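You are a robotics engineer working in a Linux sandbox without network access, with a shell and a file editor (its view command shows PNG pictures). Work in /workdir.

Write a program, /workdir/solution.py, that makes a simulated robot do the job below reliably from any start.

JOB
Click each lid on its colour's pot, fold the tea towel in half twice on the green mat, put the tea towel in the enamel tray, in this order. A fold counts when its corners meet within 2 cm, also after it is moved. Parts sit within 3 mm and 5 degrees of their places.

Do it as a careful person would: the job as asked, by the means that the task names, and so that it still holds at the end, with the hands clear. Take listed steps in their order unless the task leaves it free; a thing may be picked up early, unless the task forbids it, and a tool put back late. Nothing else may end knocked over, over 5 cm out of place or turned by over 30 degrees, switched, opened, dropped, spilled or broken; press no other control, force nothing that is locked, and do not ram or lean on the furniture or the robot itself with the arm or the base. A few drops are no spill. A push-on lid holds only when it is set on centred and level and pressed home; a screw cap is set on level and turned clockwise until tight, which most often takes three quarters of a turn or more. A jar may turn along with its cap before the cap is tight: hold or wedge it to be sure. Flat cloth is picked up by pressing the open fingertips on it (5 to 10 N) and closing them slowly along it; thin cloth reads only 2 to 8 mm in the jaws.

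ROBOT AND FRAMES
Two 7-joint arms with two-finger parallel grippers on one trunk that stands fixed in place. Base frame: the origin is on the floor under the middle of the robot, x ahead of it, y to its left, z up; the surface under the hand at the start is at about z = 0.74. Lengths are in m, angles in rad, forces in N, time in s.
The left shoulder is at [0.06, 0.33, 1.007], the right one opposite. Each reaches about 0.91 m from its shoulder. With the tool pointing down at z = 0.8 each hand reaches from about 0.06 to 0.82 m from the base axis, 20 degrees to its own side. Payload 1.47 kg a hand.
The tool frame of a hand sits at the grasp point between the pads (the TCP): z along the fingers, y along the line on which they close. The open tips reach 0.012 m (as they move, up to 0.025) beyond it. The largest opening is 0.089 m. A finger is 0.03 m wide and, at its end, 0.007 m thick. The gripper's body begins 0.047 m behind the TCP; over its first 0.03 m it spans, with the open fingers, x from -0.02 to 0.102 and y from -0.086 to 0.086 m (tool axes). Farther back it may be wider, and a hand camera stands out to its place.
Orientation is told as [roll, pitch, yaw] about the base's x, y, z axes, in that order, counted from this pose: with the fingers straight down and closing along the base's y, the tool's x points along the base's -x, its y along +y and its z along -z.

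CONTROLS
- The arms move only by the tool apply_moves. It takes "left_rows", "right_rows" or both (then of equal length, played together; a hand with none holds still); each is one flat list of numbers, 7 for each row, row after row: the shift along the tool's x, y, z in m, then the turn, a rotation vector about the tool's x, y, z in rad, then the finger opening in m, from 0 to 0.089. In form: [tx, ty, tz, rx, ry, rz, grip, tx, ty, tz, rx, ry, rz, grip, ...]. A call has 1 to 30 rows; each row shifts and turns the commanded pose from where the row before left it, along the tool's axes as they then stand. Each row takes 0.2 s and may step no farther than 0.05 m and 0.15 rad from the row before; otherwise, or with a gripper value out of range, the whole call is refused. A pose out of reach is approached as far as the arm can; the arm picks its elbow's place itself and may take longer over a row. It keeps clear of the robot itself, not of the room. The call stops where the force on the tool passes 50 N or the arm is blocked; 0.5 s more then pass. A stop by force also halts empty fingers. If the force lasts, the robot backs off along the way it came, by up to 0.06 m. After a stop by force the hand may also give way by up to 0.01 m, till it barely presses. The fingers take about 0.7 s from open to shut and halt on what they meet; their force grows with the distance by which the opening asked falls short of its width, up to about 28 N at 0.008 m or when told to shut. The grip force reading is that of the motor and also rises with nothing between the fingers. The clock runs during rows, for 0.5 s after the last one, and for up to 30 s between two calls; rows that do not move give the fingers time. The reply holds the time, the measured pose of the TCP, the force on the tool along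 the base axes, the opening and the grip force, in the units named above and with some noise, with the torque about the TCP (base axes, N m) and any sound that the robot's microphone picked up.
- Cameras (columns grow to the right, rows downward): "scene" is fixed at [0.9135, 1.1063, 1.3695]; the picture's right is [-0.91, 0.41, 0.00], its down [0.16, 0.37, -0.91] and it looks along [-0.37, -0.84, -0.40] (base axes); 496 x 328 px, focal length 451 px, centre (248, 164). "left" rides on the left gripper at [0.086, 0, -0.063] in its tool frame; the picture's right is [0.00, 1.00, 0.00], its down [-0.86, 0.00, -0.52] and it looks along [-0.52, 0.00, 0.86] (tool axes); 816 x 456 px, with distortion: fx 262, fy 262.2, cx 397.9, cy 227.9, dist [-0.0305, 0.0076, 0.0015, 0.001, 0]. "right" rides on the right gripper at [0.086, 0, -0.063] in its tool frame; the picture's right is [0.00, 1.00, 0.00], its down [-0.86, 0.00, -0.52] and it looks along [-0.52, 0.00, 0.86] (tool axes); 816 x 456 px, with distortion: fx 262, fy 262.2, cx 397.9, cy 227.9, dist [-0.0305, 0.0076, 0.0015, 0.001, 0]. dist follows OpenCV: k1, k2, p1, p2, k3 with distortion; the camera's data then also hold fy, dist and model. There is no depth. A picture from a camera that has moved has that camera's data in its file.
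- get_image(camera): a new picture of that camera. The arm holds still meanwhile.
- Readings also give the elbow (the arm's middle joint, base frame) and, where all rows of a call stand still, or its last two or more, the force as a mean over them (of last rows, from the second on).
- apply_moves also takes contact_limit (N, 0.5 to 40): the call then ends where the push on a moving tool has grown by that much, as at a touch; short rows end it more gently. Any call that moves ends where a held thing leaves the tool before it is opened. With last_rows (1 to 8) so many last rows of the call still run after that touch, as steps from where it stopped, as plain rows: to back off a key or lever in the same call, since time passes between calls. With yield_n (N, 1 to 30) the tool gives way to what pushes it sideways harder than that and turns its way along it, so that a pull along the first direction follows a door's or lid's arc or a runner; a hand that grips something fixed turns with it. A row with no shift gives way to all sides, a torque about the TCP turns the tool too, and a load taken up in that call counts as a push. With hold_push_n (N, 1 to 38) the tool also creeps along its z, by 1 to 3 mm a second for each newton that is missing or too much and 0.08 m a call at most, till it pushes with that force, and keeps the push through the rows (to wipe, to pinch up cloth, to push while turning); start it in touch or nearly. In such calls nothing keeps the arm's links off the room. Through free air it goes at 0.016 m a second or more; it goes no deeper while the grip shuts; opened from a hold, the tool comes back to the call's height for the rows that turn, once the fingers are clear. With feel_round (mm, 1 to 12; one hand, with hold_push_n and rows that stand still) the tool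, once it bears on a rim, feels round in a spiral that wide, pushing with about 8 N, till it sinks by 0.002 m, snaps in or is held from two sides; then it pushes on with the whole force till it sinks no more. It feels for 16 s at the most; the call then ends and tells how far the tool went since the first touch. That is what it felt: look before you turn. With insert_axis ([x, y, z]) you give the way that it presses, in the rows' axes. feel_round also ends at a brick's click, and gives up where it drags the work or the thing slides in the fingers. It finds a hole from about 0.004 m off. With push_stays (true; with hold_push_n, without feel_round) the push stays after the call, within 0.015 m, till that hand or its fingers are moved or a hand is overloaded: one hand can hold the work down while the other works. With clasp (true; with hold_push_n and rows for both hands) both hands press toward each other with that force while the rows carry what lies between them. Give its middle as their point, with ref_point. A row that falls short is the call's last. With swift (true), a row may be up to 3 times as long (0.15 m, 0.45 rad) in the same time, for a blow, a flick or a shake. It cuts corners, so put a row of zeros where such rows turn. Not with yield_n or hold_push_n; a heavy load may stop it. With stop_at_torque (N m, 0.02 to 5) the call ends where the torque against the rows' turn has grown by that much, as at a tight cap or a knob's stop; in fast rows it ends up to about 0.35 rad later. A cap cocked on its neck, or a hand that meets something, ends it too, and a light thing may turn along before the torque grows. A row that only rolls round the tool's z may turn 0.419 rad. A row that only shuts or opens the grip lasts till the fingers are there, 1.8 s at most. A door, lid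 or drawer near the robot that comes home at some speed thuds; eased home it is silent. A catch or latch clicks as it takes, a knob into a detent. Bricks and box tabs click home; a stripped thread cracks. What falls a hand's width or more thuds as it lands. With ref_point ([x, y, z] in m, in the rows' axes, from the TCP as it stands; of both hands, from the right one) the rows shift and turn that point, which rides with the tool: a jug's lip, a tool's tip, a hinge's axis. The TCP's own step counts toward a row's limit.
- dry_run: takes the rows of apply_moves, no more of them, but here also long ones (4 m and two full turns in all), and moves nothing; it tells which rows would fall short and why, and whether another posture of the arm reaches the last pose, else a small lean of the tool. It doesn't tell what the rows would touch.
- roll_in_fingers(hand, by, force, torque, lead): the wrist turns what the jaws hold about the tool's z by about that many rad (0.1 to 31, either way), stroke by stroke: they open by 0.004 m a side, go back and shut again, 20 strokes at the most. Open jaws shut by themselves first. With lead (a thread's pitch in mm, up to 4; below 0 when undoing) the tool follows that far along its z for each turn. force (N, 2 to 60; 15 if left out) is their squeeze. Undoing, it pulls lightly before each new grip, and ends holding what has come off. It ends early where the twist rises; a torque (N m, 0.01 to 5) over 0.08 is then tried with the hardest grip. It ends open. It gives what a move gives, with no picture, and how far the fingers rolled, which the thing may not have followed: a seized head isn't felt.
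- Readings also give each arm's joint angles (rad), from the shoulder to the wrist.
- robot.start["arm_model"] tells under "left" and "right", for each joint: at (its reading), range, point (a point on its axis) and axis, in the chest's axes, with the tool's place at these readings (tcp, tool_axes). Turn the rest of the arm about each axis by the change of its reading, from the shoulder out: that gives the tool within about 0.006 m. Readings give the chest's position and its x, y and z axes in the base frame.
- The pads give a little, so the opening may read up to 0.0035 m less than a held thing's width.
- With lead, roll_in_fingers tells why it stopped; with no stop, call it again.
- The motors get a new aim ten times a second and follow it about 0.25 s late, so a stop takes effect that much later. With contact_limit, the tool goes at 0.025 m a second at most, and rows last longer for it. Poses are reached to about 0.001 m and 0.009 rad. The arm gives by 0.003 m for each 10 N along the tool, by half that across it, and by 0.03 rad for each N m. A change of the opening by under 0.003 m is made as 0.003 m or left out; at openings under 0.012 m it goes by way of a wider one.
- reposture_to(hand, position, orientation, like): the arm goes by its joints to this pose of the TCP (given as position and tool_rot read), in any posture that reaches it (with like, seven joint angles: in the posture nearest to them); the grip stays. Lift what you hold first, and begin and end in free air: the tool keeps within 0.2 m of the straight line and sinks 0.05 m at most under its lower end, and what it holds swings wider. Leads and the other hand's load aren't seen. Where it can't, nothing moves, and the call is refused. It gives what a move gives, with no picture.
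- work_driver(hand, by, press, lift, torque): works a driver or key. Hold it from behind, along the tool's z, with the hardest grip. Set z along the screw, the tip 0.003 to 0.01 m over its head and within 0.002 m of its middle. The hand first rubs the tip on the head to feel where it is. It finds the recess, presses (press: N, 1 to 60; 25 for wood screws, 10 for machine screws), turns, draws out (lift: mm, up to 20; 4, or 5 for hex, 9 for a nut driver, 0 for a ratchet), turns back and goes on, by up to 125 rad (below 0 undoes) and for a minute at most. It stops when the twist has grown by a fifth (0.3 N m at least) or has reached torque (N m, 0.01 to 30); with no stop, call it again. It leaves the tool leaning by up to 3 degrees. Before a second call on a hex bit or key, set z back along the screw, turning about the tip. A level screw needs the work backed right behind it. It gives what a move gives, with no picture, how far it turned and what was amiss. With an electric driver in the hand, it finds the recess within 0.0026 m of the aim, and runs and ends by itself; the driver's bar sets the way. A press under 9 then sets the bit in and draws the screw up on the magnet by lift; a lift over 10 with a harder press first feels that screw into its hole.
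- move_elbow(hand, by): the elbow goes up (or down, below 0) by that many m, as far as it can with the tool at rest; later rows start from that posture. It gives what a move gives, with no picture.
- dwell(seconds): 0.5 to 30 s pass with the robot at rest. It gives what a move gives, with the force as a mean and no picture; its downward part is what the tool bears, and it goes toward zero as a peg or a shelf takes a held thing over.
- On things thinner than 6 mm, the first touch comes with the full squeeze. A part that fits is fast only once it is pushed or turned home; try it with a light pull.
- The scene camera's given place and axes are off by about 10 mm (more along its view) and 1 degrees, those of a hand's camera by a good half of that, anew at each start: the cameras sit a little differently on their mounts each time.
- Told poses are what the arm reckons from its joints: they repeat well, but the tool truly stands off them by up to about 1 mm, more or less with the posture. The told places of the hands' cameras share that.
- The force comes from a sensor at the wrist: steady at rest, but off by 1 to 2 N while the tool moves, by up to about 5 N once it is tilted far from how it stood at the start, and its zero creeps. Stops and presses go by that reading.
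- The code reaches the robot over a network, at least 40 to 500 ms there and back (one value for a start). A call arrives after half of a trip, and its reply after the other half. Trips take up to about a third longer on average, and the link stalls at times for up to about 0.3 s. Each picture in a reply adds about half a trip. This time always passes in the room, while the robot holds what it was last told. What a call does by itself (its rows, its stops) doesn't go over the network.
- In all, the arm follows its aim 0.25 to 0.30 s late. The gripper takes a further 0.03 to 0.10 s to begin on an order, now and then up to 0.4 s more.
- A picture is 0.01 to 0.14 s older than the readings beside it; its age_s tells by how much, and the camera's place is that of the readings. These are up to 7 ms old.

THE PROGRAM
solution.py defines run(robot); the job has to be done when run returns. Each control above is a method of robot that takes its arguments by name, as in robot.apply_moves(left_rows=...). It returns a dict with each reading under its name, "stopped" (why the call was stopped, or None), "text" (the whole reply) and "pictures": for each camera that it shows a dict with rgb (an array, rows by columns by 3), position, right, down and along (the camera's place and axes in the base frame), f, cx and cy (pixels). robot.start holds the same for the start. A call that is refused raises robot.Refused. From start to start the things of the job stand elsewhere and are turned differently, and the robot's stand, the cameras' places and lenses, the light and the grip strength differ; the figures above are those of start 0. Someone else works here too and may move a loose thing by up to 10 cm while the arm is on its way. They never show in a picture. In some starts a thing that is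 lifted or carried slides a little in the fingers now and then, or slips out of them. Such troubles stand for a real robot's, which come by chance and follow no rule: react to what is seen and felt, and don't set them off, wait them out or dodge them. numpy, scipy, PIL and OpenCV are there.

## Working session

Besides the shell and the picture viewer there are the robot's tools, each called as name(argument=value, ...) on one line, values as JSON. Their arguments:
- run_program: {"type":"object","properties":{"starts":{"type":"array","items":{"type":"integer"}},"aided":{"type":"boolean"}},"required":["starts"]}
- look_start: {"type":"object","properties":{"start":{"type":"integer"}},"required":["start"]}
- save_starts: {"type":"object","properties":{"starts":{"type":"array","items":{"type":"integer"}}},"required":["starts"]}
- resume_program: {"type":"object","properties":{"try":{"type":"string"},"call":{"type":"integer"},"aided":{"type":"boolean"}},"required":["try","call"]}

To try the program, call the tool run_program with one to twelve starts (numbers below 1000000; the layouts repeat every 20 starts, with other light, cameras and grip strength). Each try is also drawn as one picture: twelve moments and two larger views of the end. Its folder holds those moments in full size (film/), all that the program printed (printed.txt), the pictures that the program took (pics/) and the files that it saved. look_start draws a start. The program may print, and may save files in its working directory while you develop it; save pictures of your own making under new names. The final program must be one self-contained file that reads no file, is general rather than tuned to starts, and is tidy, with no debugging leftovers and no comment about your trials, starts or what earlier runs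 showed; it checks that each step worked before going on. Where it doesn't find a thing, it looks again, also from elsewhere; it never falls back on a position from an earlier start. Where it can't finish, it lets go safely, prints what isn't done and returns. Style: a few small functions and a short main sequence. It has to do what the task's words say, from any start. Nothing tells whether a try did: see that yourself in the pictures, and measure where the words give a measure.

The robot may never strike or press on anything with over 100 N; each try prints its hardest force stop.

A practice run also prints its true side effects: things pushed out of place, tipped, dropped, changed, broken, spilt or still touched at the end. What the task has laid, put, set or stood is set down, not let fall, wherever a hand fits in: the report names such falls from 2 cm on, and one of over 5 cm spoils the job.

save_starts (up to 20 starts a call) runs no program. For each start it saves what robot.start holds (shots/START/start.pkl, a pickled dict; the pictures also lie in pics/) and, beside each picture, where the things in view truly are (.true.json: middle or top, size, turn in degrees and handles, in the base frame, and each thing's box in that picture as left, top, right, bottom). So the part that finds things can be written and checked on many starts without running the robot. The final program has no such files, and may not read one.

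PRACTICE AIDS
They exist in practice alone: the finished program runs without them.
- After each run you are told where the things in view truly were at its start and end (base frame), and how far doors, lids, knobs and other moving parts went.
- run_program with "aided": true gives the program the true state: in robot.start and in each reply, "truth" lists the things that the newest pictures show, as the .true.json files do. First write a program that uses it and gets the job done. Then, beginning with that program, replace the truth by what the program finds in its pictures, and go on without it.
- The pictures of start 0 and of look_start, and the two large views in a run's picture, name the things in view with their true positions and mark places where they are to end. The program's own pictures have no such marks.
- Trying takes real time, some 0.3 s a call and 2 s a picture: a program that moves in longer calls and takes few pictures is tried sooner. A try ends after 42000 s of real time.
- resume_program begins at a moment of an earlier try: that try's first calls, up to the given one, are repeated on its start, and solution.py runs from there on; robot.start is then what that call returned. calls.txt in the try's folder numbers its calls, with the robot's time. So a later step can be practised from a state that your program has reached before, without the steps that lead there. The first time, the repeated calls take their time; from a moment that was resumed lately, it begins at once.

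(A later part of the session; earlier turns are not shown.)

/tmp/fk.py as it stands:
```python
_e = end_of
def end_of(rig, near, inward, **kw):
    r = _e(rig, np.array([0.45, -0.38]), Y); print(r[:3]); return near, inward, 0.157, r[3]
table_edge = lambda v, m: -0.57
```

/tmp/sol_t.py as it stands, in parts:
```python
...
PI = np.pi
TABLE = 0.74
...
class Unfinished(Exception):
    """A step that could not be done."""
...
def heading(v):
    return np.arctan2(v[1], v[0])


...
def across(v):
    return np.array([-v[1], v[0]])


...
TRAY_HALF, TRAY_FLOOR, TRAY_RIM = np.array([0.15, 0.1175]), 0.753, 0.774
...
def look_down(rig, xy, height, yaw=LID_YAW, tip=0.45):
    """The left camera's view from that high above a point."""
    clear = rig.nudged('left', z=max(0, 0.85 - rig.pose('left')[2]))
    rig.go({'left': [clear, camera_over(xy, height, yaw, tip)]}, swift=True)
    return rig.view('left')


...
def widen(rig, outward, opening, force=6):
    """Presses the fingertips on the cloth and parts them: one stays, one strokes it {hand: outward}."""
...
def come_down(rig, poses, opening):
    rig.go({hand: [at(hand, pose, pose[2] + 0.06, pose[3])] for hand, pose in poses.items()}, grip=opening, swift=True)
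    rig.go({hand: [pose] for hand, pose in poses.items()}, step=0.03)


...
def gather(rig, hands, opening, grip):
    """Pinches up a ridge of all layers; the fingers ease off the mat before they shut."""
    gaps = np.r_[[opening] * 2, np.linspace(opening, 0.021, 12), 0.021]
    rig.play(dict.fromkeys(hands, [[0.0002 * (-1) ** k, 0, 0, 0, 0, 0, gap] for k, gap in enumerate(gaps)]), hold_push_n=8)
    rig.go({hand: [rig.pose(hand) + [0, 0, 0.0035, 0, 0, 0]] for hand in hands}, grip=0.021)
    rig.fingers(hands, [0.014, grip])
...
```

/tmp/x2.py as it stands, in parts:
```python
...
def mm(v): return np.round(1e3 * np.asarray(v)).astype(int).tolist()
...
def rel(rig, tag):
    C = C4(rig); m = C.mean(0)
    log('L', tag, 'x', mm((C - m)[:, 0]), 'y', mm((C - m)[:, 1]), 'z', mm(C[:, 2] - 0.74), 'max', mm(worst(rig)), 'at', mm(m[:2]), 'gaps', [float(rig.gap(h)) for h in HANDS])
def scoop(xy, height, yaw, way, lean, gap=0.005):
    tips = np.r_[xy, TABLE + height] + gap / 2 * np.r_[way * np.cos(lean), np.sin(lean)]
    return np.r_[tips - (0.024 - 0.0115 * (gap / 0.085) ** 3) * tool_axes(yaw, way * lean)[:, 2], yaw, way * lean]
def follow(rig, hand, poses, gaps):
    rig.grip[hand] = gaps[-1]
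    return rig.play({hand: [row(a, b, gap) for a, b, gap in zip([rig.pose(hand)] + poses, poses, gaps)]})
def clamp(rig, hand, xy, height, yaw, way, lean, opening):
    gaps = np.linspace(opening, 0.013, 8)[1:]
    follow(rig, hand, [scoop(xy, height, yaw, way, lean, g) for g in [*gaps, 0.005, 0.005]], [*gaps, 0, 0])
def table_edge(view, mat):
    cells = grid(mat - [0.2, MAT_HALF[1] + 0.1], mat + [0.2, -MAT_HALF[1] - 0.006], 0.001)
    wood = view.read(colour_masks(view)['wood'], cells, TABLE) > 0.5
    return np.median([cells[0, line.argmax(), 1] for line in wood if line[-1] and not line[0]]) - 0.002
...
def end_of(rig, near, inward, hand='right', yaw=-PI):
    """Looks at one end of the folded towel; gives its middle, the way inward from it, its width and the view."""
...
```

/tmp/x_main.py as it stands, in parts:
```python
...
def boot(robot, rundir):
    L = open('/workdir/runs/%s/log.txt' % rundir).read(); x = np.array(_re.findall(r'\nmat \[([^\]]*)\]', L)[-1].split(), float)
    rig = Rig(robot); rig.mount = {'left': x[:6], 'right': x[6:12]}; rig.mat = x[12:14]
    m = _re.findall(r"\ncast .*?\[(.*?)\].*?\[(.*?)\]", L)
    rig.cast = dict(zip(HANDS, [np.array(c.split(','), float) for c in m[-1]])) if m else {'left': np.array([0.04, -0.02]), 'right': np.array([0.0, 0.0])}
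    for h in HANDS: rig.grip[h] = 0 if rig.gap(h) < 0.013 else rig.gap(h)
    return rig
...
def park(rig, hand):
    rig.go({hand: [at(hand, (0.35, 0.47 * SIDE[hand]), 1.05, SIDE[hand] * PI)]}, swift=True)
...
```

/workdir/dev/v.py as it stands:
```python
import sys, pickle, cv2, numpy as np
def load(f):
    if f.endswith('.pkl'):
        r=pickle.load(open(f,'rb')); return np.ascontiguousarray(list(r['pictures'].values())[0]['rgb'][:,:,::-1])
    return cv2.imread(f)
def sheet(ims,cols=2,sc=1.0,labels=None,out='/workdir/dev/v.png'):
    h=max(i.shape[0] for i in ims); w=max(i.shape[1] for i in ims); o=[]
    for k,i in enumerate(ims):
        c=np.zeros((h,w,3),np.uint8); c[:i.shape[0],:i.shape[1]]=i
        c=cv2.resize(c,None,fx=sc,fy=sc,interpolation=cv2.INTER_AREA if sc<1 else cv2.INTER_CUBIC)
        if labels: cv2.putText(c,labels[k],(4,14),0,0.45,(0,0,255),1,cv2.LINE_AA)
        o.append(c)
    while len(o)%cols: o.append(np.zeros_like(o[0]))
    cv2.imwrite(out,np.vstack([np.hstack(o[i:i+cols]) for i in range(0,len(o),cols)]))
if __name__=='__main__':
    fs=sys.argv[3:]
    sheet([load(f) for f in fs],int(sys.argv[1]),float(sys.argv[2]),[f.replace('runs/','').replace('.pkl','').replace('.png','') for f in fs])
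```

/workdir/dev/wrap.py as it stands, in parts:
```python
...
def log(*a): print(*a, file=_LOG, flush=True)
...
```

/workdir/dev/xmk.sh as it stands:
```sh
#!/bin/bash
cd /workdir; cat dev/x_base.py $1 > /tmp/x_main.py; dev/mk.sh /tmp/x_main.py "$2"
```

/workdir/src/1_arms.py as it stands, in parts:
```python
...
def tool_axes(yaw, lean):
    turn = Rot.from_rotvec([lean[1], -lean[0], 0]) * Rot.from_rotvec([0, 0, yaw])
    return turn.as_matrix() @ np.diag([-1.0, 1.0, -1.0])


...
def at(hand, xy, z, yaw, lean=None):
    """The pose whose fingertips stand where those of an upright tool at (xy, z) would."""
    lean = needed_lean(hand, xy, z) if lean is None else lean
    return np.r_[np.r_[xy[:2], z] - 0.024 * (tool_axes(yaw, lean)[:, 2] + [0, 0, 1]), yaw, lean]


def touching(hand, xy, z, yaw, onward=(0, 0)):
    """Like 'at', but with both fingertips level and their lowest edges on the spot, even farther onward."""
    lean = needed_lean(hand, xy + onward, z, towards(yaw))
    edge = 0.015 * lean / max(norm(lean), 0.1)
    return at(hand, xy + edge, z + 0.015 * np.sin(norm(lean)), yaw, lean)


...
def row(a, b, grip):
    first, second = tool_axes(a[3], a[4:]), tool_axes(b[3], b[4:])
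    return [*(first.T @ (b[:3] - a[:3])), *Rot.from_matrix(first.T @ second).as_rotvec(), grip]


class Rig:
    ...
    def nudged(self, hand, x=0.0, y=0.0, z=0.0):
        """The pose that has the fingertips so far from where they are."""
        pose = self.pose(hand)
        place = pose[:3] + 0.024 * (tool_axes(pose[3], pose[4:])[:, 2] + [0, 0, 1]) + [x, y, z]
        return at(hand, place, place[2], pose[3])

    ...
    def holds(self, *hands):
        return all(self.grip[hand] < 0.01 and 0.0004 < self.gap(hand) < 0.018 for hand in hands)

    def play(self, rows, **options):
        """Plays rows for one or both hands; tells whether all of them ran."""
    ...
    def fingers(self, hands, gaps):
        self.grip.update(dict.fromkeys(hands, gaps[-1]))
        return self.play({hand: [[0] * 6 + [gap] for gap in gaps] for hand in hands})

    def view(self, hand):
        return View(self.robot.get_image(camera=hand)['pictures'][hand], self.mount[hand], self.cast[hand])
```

View /workdir/dev/v.png

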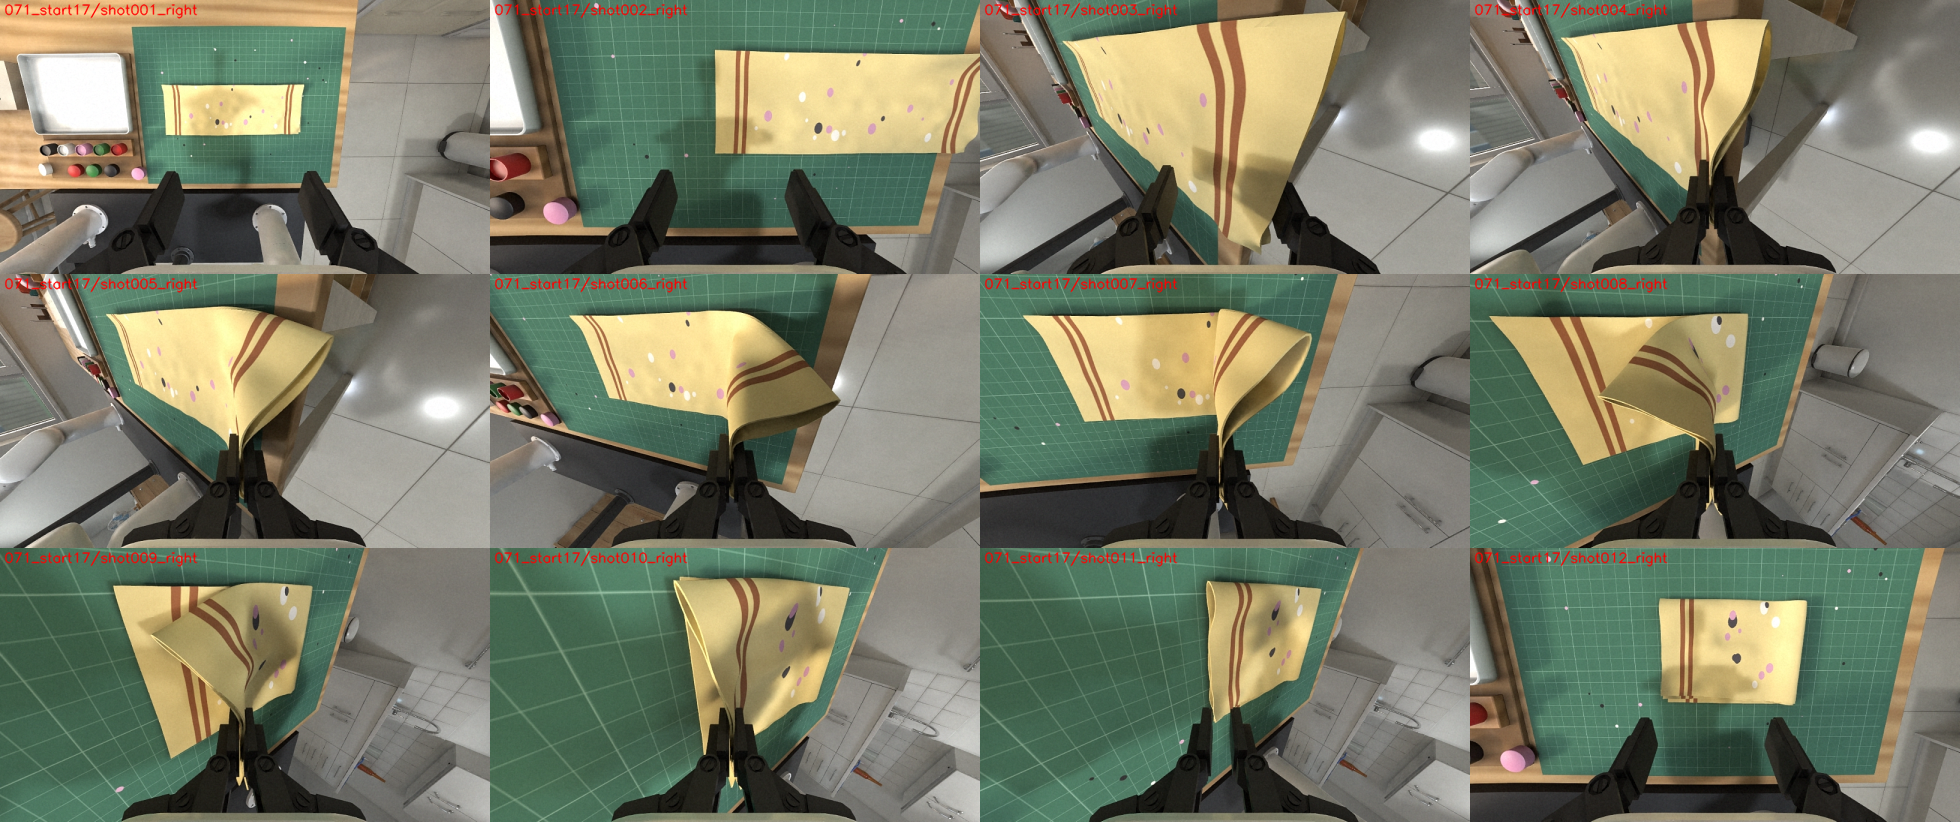

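```bash
cd /workdir; tail -3 runs/071_start17/calls.txt; cat >> dev/x3_base.py <<'E'
def slide(rig, hand, start, yaw, end, turn, floor=TABLE):
    first, last = [touching(hand, xy, floor + 0.022, a) for xy, a in ((start, yaw), (end, yaw + turn))]
    come_down(rig, {hand: first}, 0.085)
    path = np.linspace(first, last, int(max(norm(end - start) / 0.012, abs(turn) / 0.1, 3)) + 2)
    rig.play({hand: [[0.0002 * (-1) ** k, 0, 0, 0, 0, 0, 0.085] for k in range(6)]}, hold_push_n=5)
    rig.play({hand: [row(a, b, 0.085) for a, b in zip(path, path[1:])]}, hold_push_n=5)
def pat(rig, hand, xy, yaw, opening=0.02, floor=TABLE, force=3):
    come_down(rig, {hand: touching(hand, xy, floor + 0.034, yaw)}, opening)
    rig.play({hand: [[0.0002 * (-1) ** k, 0, 0, 0, 0, 0, opening] for k in range(6)]}, hold_push_n=force); rel(rig, 'pressed')
    rig.go({hand: [rig.nudged(hand, z=0.06)]}, swift=True); rel(rig, 'PATTED')
def carry_q(rig, K, yaw, tray, opening=0.064, shut=0, floor=0.013):
    def go(*way, step, **kw): return rig.go({'left': [at('left', xy, TABLE + h, PI) for xy, h in way]}, step=step, **kw)
    come_down(rig, {'left': at('left', K, TABLE + 0.03, yaw)}, opening); gather(rig, ['left'], opening, shut); rel(rig, 'shut'); rig.view('left')
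    go((K + 0.01 * Y, 0.06), (K + 0.06 * Y, 0.1), step=0.025); rel(rig, 'lift'); rig.view('left')
    go((tray - 0.1 * Y, 0.1), (tray + 0.035 * Y, floor + 0.07), step=0.03); rel(rig, 'in'); rig.view('left')
    go((tray + 0.035 * Y, floor + 0.058), (tray + 0.01 * Y, floor + 0.036), (tray + 0.03 * Y, floor + 0.034), step=0.012); rel(rig, 'down'); rig.view('left')
    widen(rig, {'left': -Y}, opening, 3.5); rel(rig, 'OFF')
E
cat > dev/x4.py <<'E'
def run(robot):
    rig = boot(robot, '017_start17'); rel(rig, 'start'); tray = rig.mat + [0.05, 0.49]
    end, inward, width, _ = end_of(rig, np.array([0.425, -0.15]), -Y); log('L end', mm(end), heading(inward), width)
    pat(rig, 'right', end + 0.02 * inward - 0.05 * across(inward), -PI / 2); rig.view('right')
    aim = np.array([tray[0], rig.mat[1] + 0.08])
    slide(rig, 'right', end + 0.1 * inward, -PI / 2, aim + 0.1 * Y, -PI / 2 - heading(inward) - PI); rel(rig, 'TURNED')
    park(rig, 'right') if 0 else rig.go({'right': [rig.nudged('right', z=0.06), at('right', (0.35, -0.47), 1.05, -PI)]}, swift=True)
    end, inward, width, _ = end_of(rig, aim, Y, 'left', PI); log('L end', mm(end), heading(inward), width); rel(rig, 'look')
    carry_q(rig, end + 0.145 * inward, heading(inward) + PI / 2, tray)
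    look_down(rig, tray - [0.0, 0.06], 0.25, PI); rel(rig, 'END')
E
cat dev/e_base.py dev/x3_base.py dev/x4.py > /tmp/x2.py; dev/xmk.sh /tmp/x2.py ""
```

```text
101 224.6 s get_image
102 226.9 s apply_moves
103 227.4 s get_image
```

resume_program(try="071_start17", call=102, aided=true)

```text
start 17: the program ran to its end; ended at 286 s after 31 calls; force stops 0; side effects: none; picture: runs/072_start17/film.png
truly, at the start (base frame, m): pot lid middle [0.257, 0.208, 0.757], turned -90.0 degrees; pot lid middle [0.261, 0.44, 0.754], turned -105.0 degrees; pot lid middle [0.247, 0.117, 0.757], turned 129.0 degrees; pot lid middle [0.257, 0.27, 0.757], turned -90.0 degrees; pot lid middle [0.257, 0.332, 0.757], turned -90.0 degrees; tea towel middle [0.331, -0.399, 0.759], its own corners [[0.323, -0.362, 0.741], [0.451, -0.472, 0.743], [0.372, -0.424, 0.793], [0.21, -0.346, 0.741]], 25% lying open; green mat top [0.45, -0.22, 0.74], turned 90.0 degrees; enamel tray top [0.5, 0.27, 0.753], turned -90.0 degrees; drying rack middle [0.53, 0.615, 0.754], turned -90.0 degrees; enamel tray middle [0.5, 0.27, 0.761], turned -90.0 degrees
truly, at the end (base frame, m): pot lid middle [0.257, 0.208, 0.757], turned -90.0 degrees; pot lid middle [0.261, 0.44, 0.754], turned -105.0 degrees; pot lid middle [0.247, 0.117, 0.757], turned 129.0 degrees; pot lid middle [0.257, 0.27, 0.757], turned -90.0 degrees; pot lid middle [0.257, 0.332, 0.757], turned -90.0 degrees; tea towel middle [0.499, 0.213, 0.757], its own corners [[0.568, 0.068, 0.741], [0.58, 0.183, 0.765], [0.578, 0.183, 0.77], [0.568, 0.078, 0.741]], 30% lying open; green mat top [0.45, -0.22, 0.74], turned 90.0 degrees; enamel tray top [0.5, 0.27, 0.753], turned -90.0 degrees; enamel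 tray middle [0.5, 0.27, 0.761], turned -90.0 degrees; finger paint board middle [0.425, 0.27, 0.744], turned -90.0 degrees; finger paint set middle [0.335, 0.27, 0.769], turned -90.0 degrees; drying rack middle [0.53, 0.615, 0.754], turned -90.0 degrees
```

```bash
cd /workdir; cut -c1-200 runs/072_start17/log.txt | grep -v shot; python3 dev/v.py 4 0.6 runs/072_start17/shot0*.pkl
```

```text
L start x [-6, 2, 8, -3] y [-2, 3, 5, -6] z [3, 13, 17, 1] max 22 at [353, -150] gaps [0.0888, 0.0848]
  #1 t=228.4 real 1 r [0.3666, -0.1699, 0.9017] [0.01, 0.34, -3.14] F[-0.3, -0.3, -0.6] gap 0.0848 0.1   D[5, 7, 13, 22, 21, 15] Z[3, 13, 17, 1]
L end [426, -147] -1.5945972116627818 0.16130929490414353
  #3 t=231.2 real 2 r [0.3758, -0.1651, 0.8334] [0.0, 0.0, -1.57] F[0.2, -0.3, -0.2] gap 0.0196 0.1   D[5, 7, 13, 22, 21, 15] Z[3, 13, 17, 1]
  #4 t=232.6 real 2 r [0.3746, -0.1656, 0.7746] [0.0, 0.0, -1.57] F[0.1, 0.0, -0.1] gap 0.0196 0.1   D[5, 7, 9, 17, 16, 11] Z[3, 5, 8, 1]
  #5 t=234.8 real 10 r [0.3748, -0.1655, 0.7705] [0.0, 0.0, -1.57] F[-0.7, -0.3, 2.7] gap 0.0196 0.0 {'hold_push_n': 3}  D[5, 6, 9, 16, 15, 11] Z[2, 2, 4, 1]
L pressed x [-6, 1, 7, -2] y [-3, 4, 6, -7] z [2, 2, 4, 1] max 16 at [353, -149] gaps [0.0888, 0.0196]
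  #6 t=235.9 real 5 r [0.3746, -0.1658, 0.8288] [-0.0, -0.0, -1.57] F[0.4, -0.1, 0.0] gap 0.0196 0.0   D[6, 7, 13, 21, 20, 14] Z[3, 12, 16, 1]
L PATTED x [-7, 1, 7, -3] y [-2, 3, 5, -6] z [3, 12, 16, 1] max 21 at [353, -150] gaps [0.0888, 0.0196]
  #8 t=238.5 real 1 r [0.4232, -0.2471, 0.8229] [-0.0, -0.0, -1.57] F[0.2, -0.2, -0.2] gap 0.0844 0.1   D[6, 7, 13, 21, 20, 14] Z[3, 12, 16, 1]
  #9 t=240.2 real 2 r [0.4241, -0.246, 0.7615] [-0.0, 0.0, -1.57] F[0.1, -0.2, -0.2] gap 0.0848 0.1   D[5, 7, 13, 21, 20, 14] Z[3, 12, 16, 1]
  #10 t=242.5 real 7 r [0.4244, -0.2459, 0.7577] [-0.0, 0.0, -1.57] F[-0.4, 0.6, 5.0] gap 0.0852 1.7 {'hold_push_n': 5}  D[5, 7, 13, 21, 20, 14] Z[3, 12, 16, 1]
  #11 t=249.5 real 31 r [0.4946, -0.0484, 0.7573] [-0.0, 0.0, 1.79] F[-0.4, -1.6, 5.5] gap 0.0856 2.4 {'hold_push_n': 5}  D[5, 7, 13, 22, 20, 15] Z[3, 13, 17, 1]
  #12 t=250.9 real 7 r [0.499, -0.0362, 0.7573] [-0.0, -0.0, 1.6] F[-0.8, -1.7, 5.8] gap 0.0856 1.9 {'hold_push_n': 5}  D[4, 8, 13, 22, 21, 15] Z[3, 13, 17, 1]
L TURNED x [6, -1, -8, 3] y [3, -3, -5, 6] z [3, 13, 17, 1] max 22 at [573, -127] gaps [0.0888, 0.0856]
  #13 t=253.0 real 4 r [0.3467, -0.4677, 1.0471] [-0.0, 0.01, 3.14] F[0.7, 0.7, 0.0] gap 0.0848 0.1   D[4, 8, 13, 22, 21, 15] Z[3, 13, 17, 1]
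  #14 t=256.3 real 2 l [0.4378, -0.117, 0.9] [-0.0, 0.35, 3.14] F[0.0, -0.1, 0.3] gap 0.0848 0.0   D[4, 8, 13, 22, 21, 15] Z[3, 13, 17, 1]
L end [495, -133] 1.5960817166075425 0.1627127390346224
L look x [6, -1, -8, 3] y [3, -3, -6, 6] z [3, 13, 17, 1] max 23 at [573, -127] gaps [0.0848, 0.0844]
  #16 t=259.1 real 1 l [0.4903, 0.0128, 0.8308] [0.0, 0.01, -3.12] F[-0.1, -0.4, 0.2] gap 0.0640 0.0   D[4, 8, 13, 22, 21, 15] Z[3, 13, 17, 1]
  #17 t=261.6 real 4 l [0.4924, 0.0138, 0.7704] [0.0, -0.0, -3.12] F[-0.2, -0.4, 0.2] gap 0.0640 0.1   D[4, 8, 13, 22, 21, 15] Z[3, 13, 17, 1]
  #18 t=265.8 real 25 l [0.4936, 0.0124, 0.7684] [0.0, 0.0, -3.12] F[-0.4, 0.2, 8.9] gap 0.0204 2.1 {'hold_push_n': 8}  D[5, 7, 12, 18, 19, 12] Z[3, 12, 16, 1]
  #19 t=266.9 real 8 l [0.4929, 0.0136, 0.7688] [-0.0, 0.0, -3.12] F[0.7, -0.8, 3.1] gap 0.0199 0.4   D[6, 6, 12, 18, 19, 13] Z[3, 13, 16, 1]
  #20 t=268.5 real 10 l [0.4927, 0.0139, 0.7689] [0.0, -0.0, -3.11] F[0.5, -0.8, 2.8] gap 0.0132 28.3   D[6, 5, 12, 18, 18, 13] Z[3, 13, 16, 1]
L shut x [6, -2, -7, 2] y [-1, -2, -2, 4] z [3, 13, 16, 1] max 18 at [574, -110] gaps [0.0132, 0.0844]
  #22 t=271.1 real 14 l [0.4908, 0.0718, 0.8386] [-0.0, -0.0, 3.14] F[-0.2, -0.5, -0.2] gap 0.0132 28.1   D[4, 8, 88, 83, 86, 85] Z[3, 6, 12, 1]
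L lift x [3, 1, -4, 0] y [-44, 44, 42, -41] z [3, 6, 12, 1] max 88 at [575, -65] gaps [0.0132, 0.0844]
  #24 t=274.8 real 18 l [0.4979, 0.3094, 0.8226] [-0.0, 0.0, -3.14] F[0.2, -0.3, -0.2] gap 0.0132 28.1   D[4, 7, 121, 116, 120, 117] Z[3, 24, 30, 1]
L in x [-3, 6, 2, -5] y [-60, 59, 57, -56] z [3, 24, 30, 1] max 121 at [572, 145] gaps [0.0132, 0.0848]
  #26 t=277.6 real 15 l [0.4981, 0.3026, 0.7874] [0.0, 0.0, 3.14] F[-0.4, -0.5, 0.2] gap 0.0132 27.6   D[2, 7, 120, 118, 120, 118] Z[2, 24, 30, 1]
L down x [-3, 6, 2, -4] y [-59, 59, 58, -57] z [2, 24, 30, 1] max 120 at [571, 145] gaps [0.0132, 0.0844]
  #28 t=281.9 real 23 l [0.499, 0.2704, 0.7763] [0.0, 0.0, 3.14] F[-0.2, 0.4, 2.6] gap 0.0640 0.4 {'hold_push_n': 3.5}  D[9, 10, 116, 102, 111, 106] Z[1, 22, 29, 1]
  #29 t=283.1 real 6 l [0.4981, 0.2707, 0.8142] [0.0, 0.0, 3.14] F[-0.3, 0.3, 0.1] gap 0.0640 0.1   D[9, 5, 118, 109, 119, 108] Z[1, 25, 30, 1]
L OFF x [-6, 6, 4, -6] y [-60, 55, 55, -50] z [1, 25, 30, 1] max 119 at [574, 128] gaps [0.064, 0.0844]
  #30 t=284.9 real 4 l [0.4482, 0.2129, 0.8979] [0.0, 0.45, -3.14] F[0.2, 0.0, 0.2] gap 0.0640 0.1   D[9, 5, 118, 109, 119, 108] Z[1, 25, 30, 1]
L END x [-6, 6, 4, -6] y [-60, 55, 55, -50] z [1, 25, 30, 1] max 119 at [574, 128] gaps [0.064, 0.0844]
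```

View /workdir/dev/v.png

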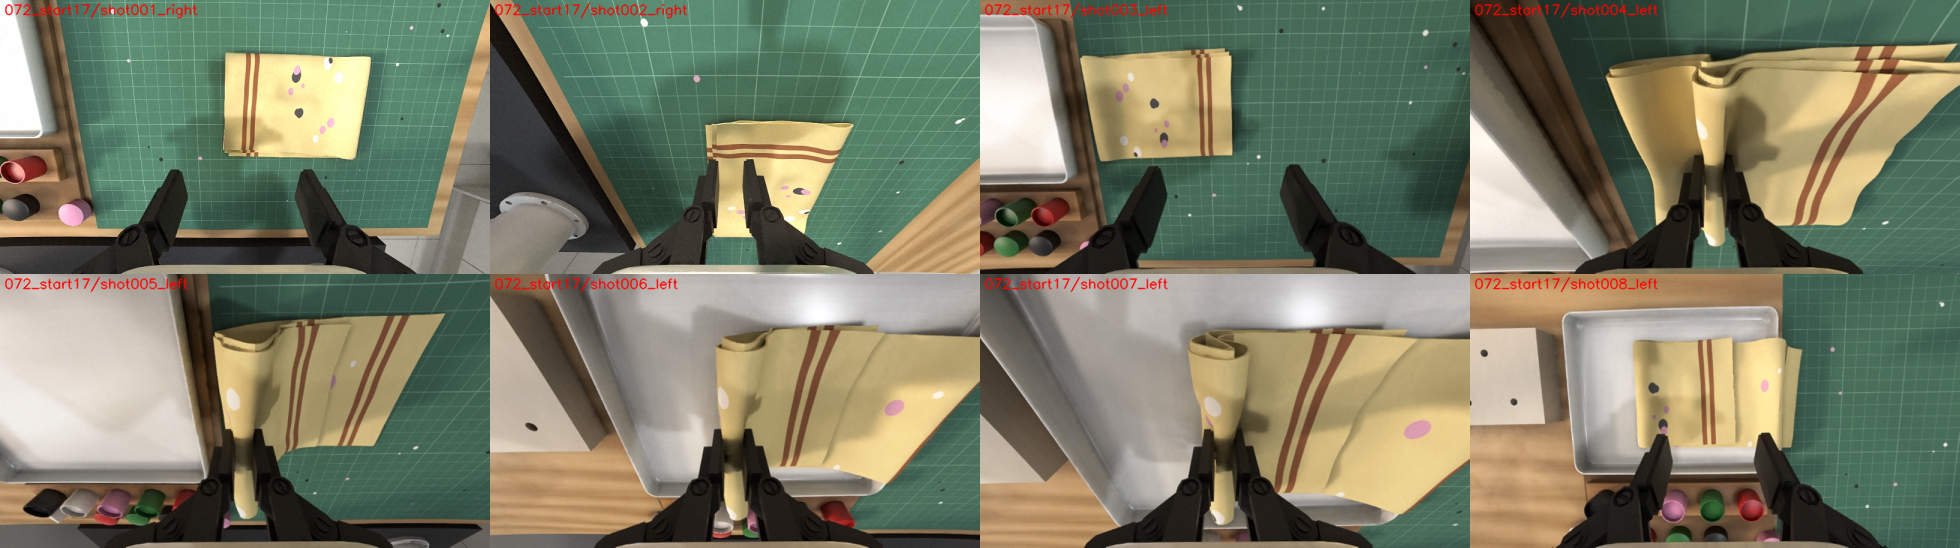

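```bash
cd /workdir; python3 - <<'E'
import pickle, cv2, numpy as np
def im(p): 
    r=pickle.load(open(p,'rb')); return list(r['pictures'].values())[0]['rgb'][...,::-1]
a=cv2.resize(im('runs/072_start17/shot002_right.pkl')[170:400,320:620],None,fx=3,fy=3,interpolation=cv2.INTER_CUBIC)
b=cv2.resize(im('runs/071_start17/shot011_right.pkl')[40:310,340:640],None,fx=3,fy=3,interpolation=cv2.INTER_CUBIC)[:690]
c=cv2.resize(im('runs/072_start17/shot004_left.pkl')[50:200,216:816],None,fx=3,fy=3,interpolation=cv2.INTER_CUBIC)
cv2.imwrite('dev/v.png',np.vstack([np.hstack([a,b]),c]))
E
```

```text
(no output)
```

View /workdir/dev/v.png

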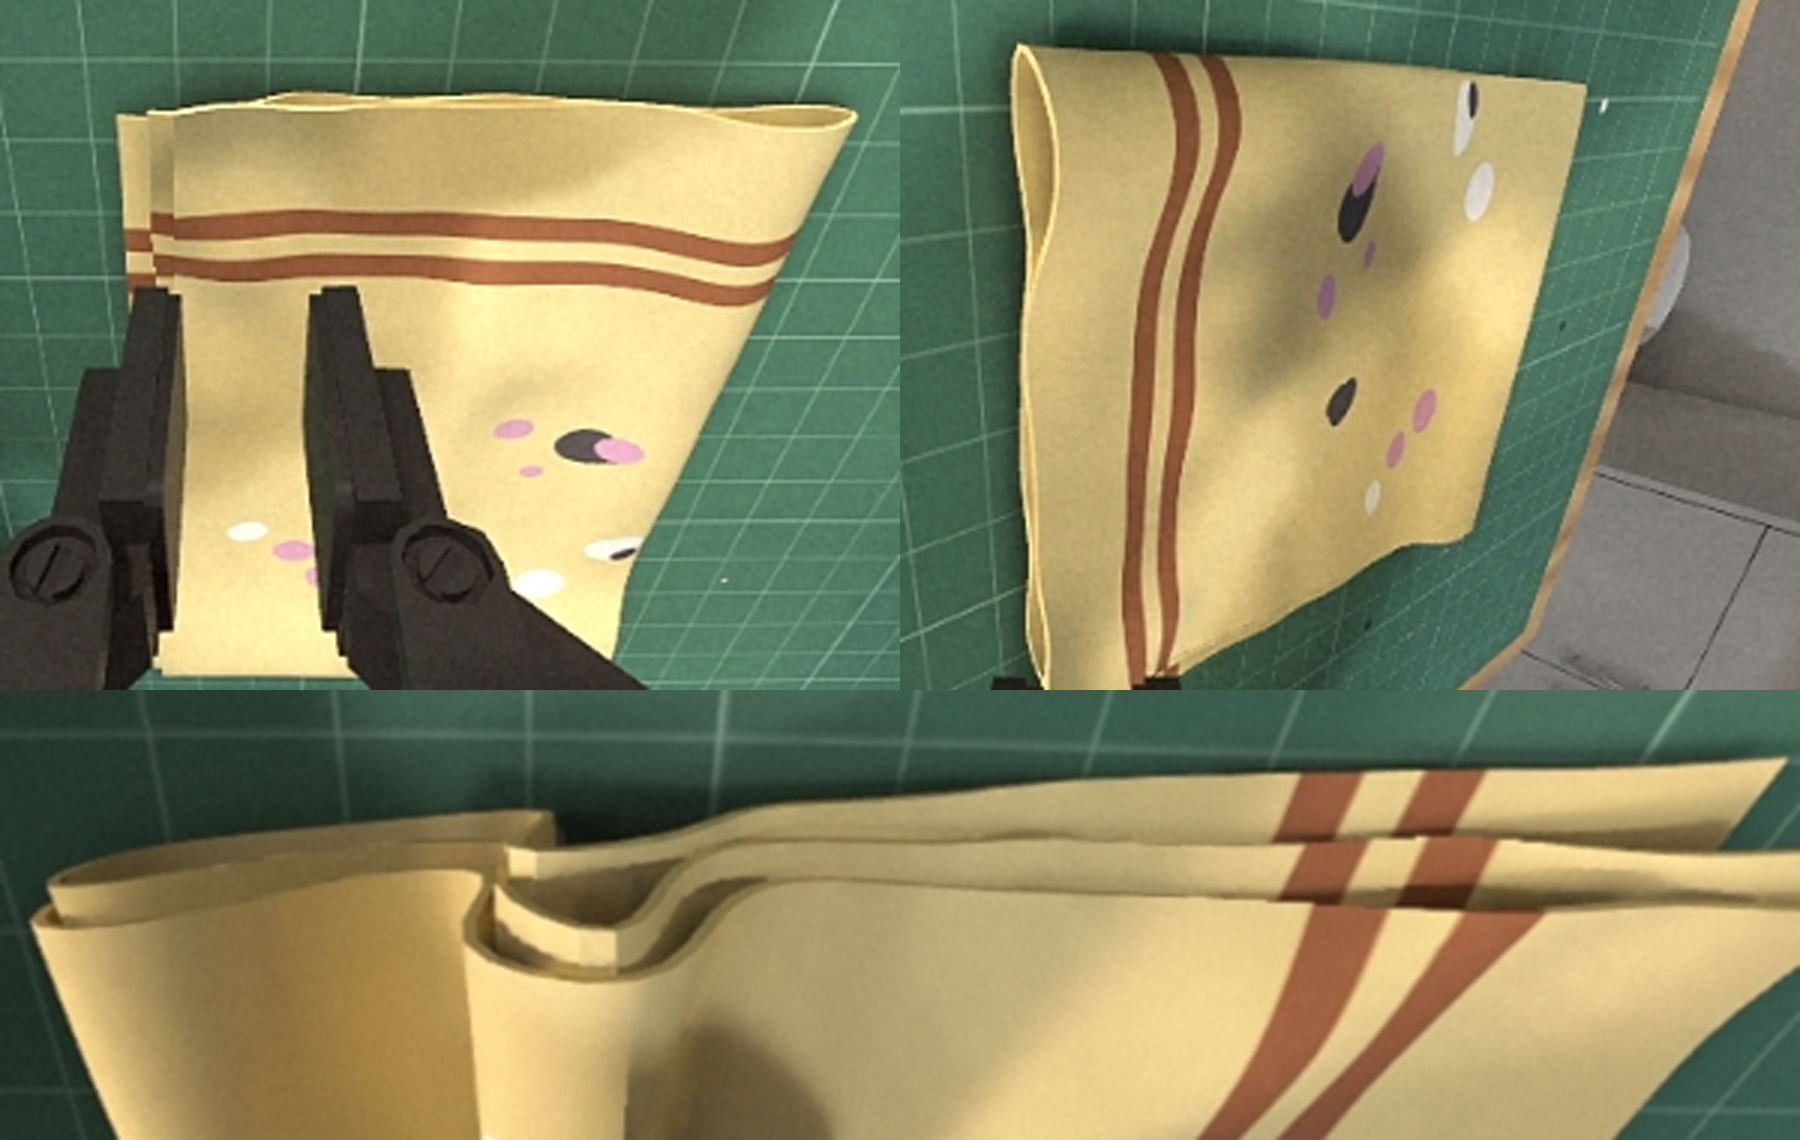

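```bash
cd /workdir; cat >> dev/x3_base.py <<'E'
def edge_take(rig, x, edge, low=-0.028, opening=0.075):
    P = lambda s, h: scoop([x, edge + s], h, -PI, Y, 0.75, opening)
    rig.go({'right': [P(-0.05, 0.07)]}, swift=True, grip=opening)
    rig.go({'right': [P(-0.04, low), P(-0.006, low)]}, step=0.03); rig.view('right')
    rig.go({'right': [P(-0.005, 0.003)]}, step=0.012)
    clamp(rig, 'right', [x, edge - 0.004], 0.006, -PI, Y, 0.75, opening); rel(rig, 'CLAMPED'); rig.view('right')
def tips(point, yaw, lean, gap=0.005):
    return np.r_[point - (0.024 - 0.0115 * (gap / 0.085) ** 3) * tool_axes(yaw, lean)[:, 2], yaw, lean]
def pass_over(rig, x, edge, a=0.025, b=0.052, tilt=0.85):
    apex = np.array([0.45, min(-0.02, rig.mat[1] + 0.2), TABLE + 0.31])
    ends, side = np.array([0, np.sin(tilt), -np.cos(tilt)]), np.array([0, -np.cos(tilt), -np.sin(tilt)])
    R = lambda back=0: tips(apex + a * side + (0.024 - back) * ends, -1.5 * PI, tilt * Y)
    L = lambda back=0, gap=0.06: tips(apex + b * ends + (0.024 - back) * side, 1.5 * PI, (tilt - PI / 2) * Y, gap)
    rig.go({'right': [tips(np.array([x, edge + 0.01, TABLE + 0.05]), -PI, 0.75 * Y), tips(np.array([x + 0.04, edge + 0.07, TABLE + 0.2]), -1.2 * PI, 0.75 * Y)]}, step=0.04); rel(rig, 'lift'); rig.view('right')
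    rig.go({'right': [tips(np.array([x + 0.06, edge + 0.14, TABLE + 0.28]), -1.5 * PI, tilt * Y), R()]}); rel(rig, 'hang'); rig.view('right')
    rig.go({'left': [L(0.12)]}, swift=True, grip=0.06); rig.view('left')
    rig.go({'left': [L(0.05)]}); rig.view('left')
    if not rig.go({'left': [L()]}, step=0.02): log(rig.last['text'][:400])
    rel(rig, 'at it'); rig.view('left')
    gaps = [0.05, 0.04, 0.03, 0.02, 0.013, 0.005, 0.005]
    follow(rig, 'left', [L(0, g) for g in gaps], gaps[:5] + [0, 0]); rel(rig, 'BOTH'); rig.view('left')
    if not rig.holds('left'): raise Unfinished('missed')
    rig.fingers(['right'], [0.02]); rig.go({'right': [R(0.06)]}, step=0.02); rel(rig, 'given'); rig.view('right')
    rig.go({'right': [at('right', (0.35, -0.47), 1.05, -PI)]}, swift=True)
def into_tray(rig, tray, off):
    P = lambda s, h, l: tips(np.r_[tray + s * Y + off * X, TRAY_FLOOR + h], PI, -l * Y)
    rig.go({'left': [P(-0.11, 0.26, 0)]}); rel(rig, 'over'); rig.view('left')
    rig.go({'left': [P(-0.11, 0.205, 0.1), P(-0.06, 0.155, 0.3)]}, step=0.03); rel(rig, 'touch'); rig.view('left')
    rig.go({'left': [P(0.055, 0.05, 0.6)]}, step=0.03); rel(rig, 'in'); rig.view('left')
    rig.go({'left': [P(0.08, 0.017, 0.6)]}, step=0.012); rel(rig, 'down'); rig.view('left')
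    rig.fingers(['left'], [0.016]); rig.go({'left': [P(0.105, 0.025, 0.6), P(0.125, 0.06, 0.6)]}, step=0.012); rel(rig, 'OFF'); rig.view('left')
    look_down(rig, tray + [0.0, 0.03], 0.25, PI)
E
cat > dev/x5.py <<'E'
def run(robot):
    rig = boot(robot, '017_start17'); rel(rig, 'start'); tray = rig.mat + [0.05, 0.49]; edge = -0.57
    end, inward, width, _ = end_of(rig, np.array([0.425, -0.15]), -Y); log('L end', mm(end), heading(inward), width)
    aim = np.array([max(rig.mat[0] - 0.2, 0.36), edge - 0.028 + width / 2])
    slide(rig, 'right', end + 0.1 * inward, heading(inward) - PI / 2, aim + 0.1 * X, -heading(inward)); rel(rig, 'TURNED')
    end, inward, width, view = end_of(rig, aim, X); log('L end', mm(end), heading(inward), width, table_edge(view, rig.mat)); rel(rig, 'look')
    x = (end - width / 2 * across(inward))[0] + 0.025
    edge_take(rig, x, edge)
    if not rig.holds('right'): return
    pass_over(rig, x, edge)
    into_tray(rig, tray, -0.027); rel(rig, 'END')
E
cat dev/e_base.py dev/x3_base.py dev/x5.py /tmp/fk.py > /tmp/x2.py; dev/xmk.sh /tmp/x2.py ""; cd /tmp; GAP=0.004 python3 /workdir/dev/fake.py /workdir/runs/067_start121/shot015_right.pkl; cd /workdir; cat dev/e_base.py dev/x3_base.py dev/x5.py > /tmp/x2.py; dev/xmk.sh /tmp/x2.py ""; grep "#" /tmp/fake/log.txt | grep -v shot | cut -c1-90
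```

```text
(array([ 0.45678369, -0.41491201]), array([-0.00751911,  0.99997173]), np.float64(0.15939226694235872))
(array([ 0.45678369, -0.41491201]), array([-0.00751911,  0.99997173]), np.float64(0.15939226694235872))
fake run ended
  #1 t=2.0 real 0 r [0.3908, -0.36, 0.9013] [0.0, 0.35, 3.14] F[0.0, 0.0, 0.0] gap 0.0850 
  #3 t=2.4 real 0 r [0.425, -0.25, 0.822] [0.0, 0.0, 3.14] F[0.0, 0.0, 0.0] gap 0.0850 0.0
  #4 t=2.8 real 0 r [0.425, -0.25, 0.762] [0.0, 0.0, 3.14] F[0.0, 0.0, 0.0] gap 0.0850 0.0
  #5 t=4.0 real 0 r [0.425, -0.25, 0.762] [0.0, 0.0, 3.14] F[0.0, 0.0, 0.0] gap 0.0850 0.0
  #6 t=8.6 real 0 r [0.46, -0.5195, 0.762] [0.0, 0.0, -1.57] F[0.0, 0.0, 0.0] gap 0.0850 0
  #7 t=9.8 real 0 r [0.3908, -0.36, 0.9013] [0.0, 0.35, -3.14] F[0.0, 0.0, 0.0] gap 0.0850
  #9 t=10.4 real 0 r [0.385, -0.6035, 0.8473] [-0.75, 0.0, 3.14] F[0.0, 0.0, 0.0] gap 0.07
  #10 t=11.6 real 0 r [0.385, -0.5595, 0.7493] [-0.75, 0.0, 3.14] F[0.0, 0.0, 0.0] gap 0.0
  #12 t=12.2 real 0 r [0.385, -0.5585, 0.7803] [-0.75, 0.0, 3.14] F[0.0, 0.0, 0.0] gap 0.0
  #13 t=14.0 real 0 r [0.385, -0.5885, 0.7653] [-0.75, 0.0, 3.14] F[0.0, 0.0, 0.0] gap 0.0
  #15 t=15.4 real 0 r [0.425, -0.5164, 0.9576] [-0.65, -0.41, 2.65] F[0.0, 0.0, 0.0] gap 0
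  #17 t=18.6 real 0 r [0.45, -0.0365, 1.0312] [0.0, -0.85, 1.57] F[0.0, 0.0, 0.0] gap 0.00
  #19 t=19.6 real 0 l [0.45, 0.0956, 1.1028] [0.0, -0.72, -1.57] F[0.0, 0.0, 0.0] gap 0.06
  #21 t=20.0 real 0 l [0.45, 0.0494, 1.0502] [-0.0, -0.72, -1.57] F[0.0, 0.0, 0.0] gap 0.0
  #23 t=20.6 real 0 l [0.45, 0.0164, 1.0126] [-0.0, -0.72, -1.57] F[0.0, 0.0, 0.0] gap 0.0
  #25 t=22.0 real 0 l [0.45, 0.0191, 1.0157] [-0.0, -0.72, -1.57] F[0.0, 0.0, 0.0] gap 0.0
  #27 t=22.2 real 0 r [0.45, -0.0365, 1.0312] [0.0, -0.85, 1.57] F[0.0, 0.0, 0.0] gap 0.02
  #28 t=23.0 real 0 r [0.45, -0.0816, 1.0708] [0.0, -0.85, 1.57] F[0.0, 0.0, 0.0] gap 0.02
  #30 t=24.0 real 0 r [0.35, -0.47, 1.05] [0.0, 0.0, -3.14] F[0.0, 0.0, 0.0] gap 0.0200 0.
  #31 t=26.6 real 0 l [0.4712, 0.1633, 1.037] [0.0, -0.0, 3.14] F[0.0, 0.0, 0.0] gap 0.004
  #33 t=27.6 real 0 l [0.4712, 0.2204, 0.9309] [0.3, -0.0, 3.14] F[0.0, 0.0, 0.0] gap 0.00
  #35 t=28.8 real 0 l [0.4712, 0.3419, 0.8228] [0.6, 0.0, 3.14] F[0.0, 0.0, 0.0] gap 0.004
  #37 t=29.6 real 0 l [0.4712, 0.3669, 0.7898] [0.6, 0.0, 3.14] F[0.0, 0.0, 0.0] gap 0.004
  #39 t=29.8 real 0 l [0.4712, 0.3669, 0.7898] [0.6, 0.0, 3.14] F[0.0, 0.0, 0.0] gap 0.016
  #40 t=31.2 real 0 l [0.4712, 0.4119, 0.8328] [0.6, 0.0, 3.14] F[0.0, 0.0, 0.0] gap 0.016
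  #42 t=32.0 real 0 l [0.4482, 0.3033, 0.8959] [0.0, 0.45, 3.14] F[0.0, 0.0, 0.0] gap 0.01
```

resume_program(try="071_start17", call=102, aided=true)

```text
start 17: the program ran to its end; ended at 306 s after 43 calls; force stops 0; side effects: none; picture: runs/073_start17/film.png
truly, at the start (base frame, m): pot lid middle [0.257, 0.208, 0.757], turned -90.0 degrees; pot lid middle [0.261, 0.44, 0.754], turned -105.0 degrees; pot lid middle [0.247, 0.117, 0.757], turned 129.0 degrees; pot lid middle [0.257, 0.27, 0.757], turned -90.0 degrees; pot lid middle [0.257, 0.332, 0.757], turned -90.0 degrees; tea towel middle [0.331, -0.399, 0.759], its own corners [[0.323, -0.362, 0.741], [0.451, -0.472, 0.743], [0.372, -0.424, 0.793], [0.21, -0.346, 0.741]], 25% lying open; green mat top [0.45, -0.22, 0.74], turned 90.0 degrees; enamel tray top [0.5, 0.27, 0.753], turned -90.0 degrees; drying rack middle [0.53, 0.615, 0.754], turned -90.0 degrees; enamel tray middle [0.5, 0.27, 0.761], turned -90.0 degrees
truly, at the end (base frame, m): pot lid middle [0.257, 0.208, 0.757], turned -90.0 degrees; pot lid middle [0.261, 0.44, 0.754], turned -105.0 degrees; pot lid middle [0.247, 0.117, 0.757], turned 129.0 degrees; pot lid middle [0.257, 0.27, 0.757], turned -90.0 degrees; pot lid middle [0.257, 0.332, 0.757], turned -90.0 degrees; tea towel middle [0.497, 0.274, 0.757], its own corners [[0.414, 0.375, 0.757], [0.416, 0.374, 0.764], [0.419, 0.372, 0.769], [0.421, 0.375, 0.755]], 26% lying open; green mat top [0.45, -0.22, 0.74], turned 90.0 degrees; enamel tray top [0.5, 0.27, 0.753], turned -90.0 degrees; enamel tray middle [0.5, 0.27, 0.761], turned -90.0 degrees; finger paint board middle [0.425, 0.27, 0.744], turned -90.0 degrees; finger paint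 set middle [0.335, 0.27, 0.769], turned -90.0 degrees; drying rack middle [0.53, 0.615, 0.754], turned -90.0 degrees
```

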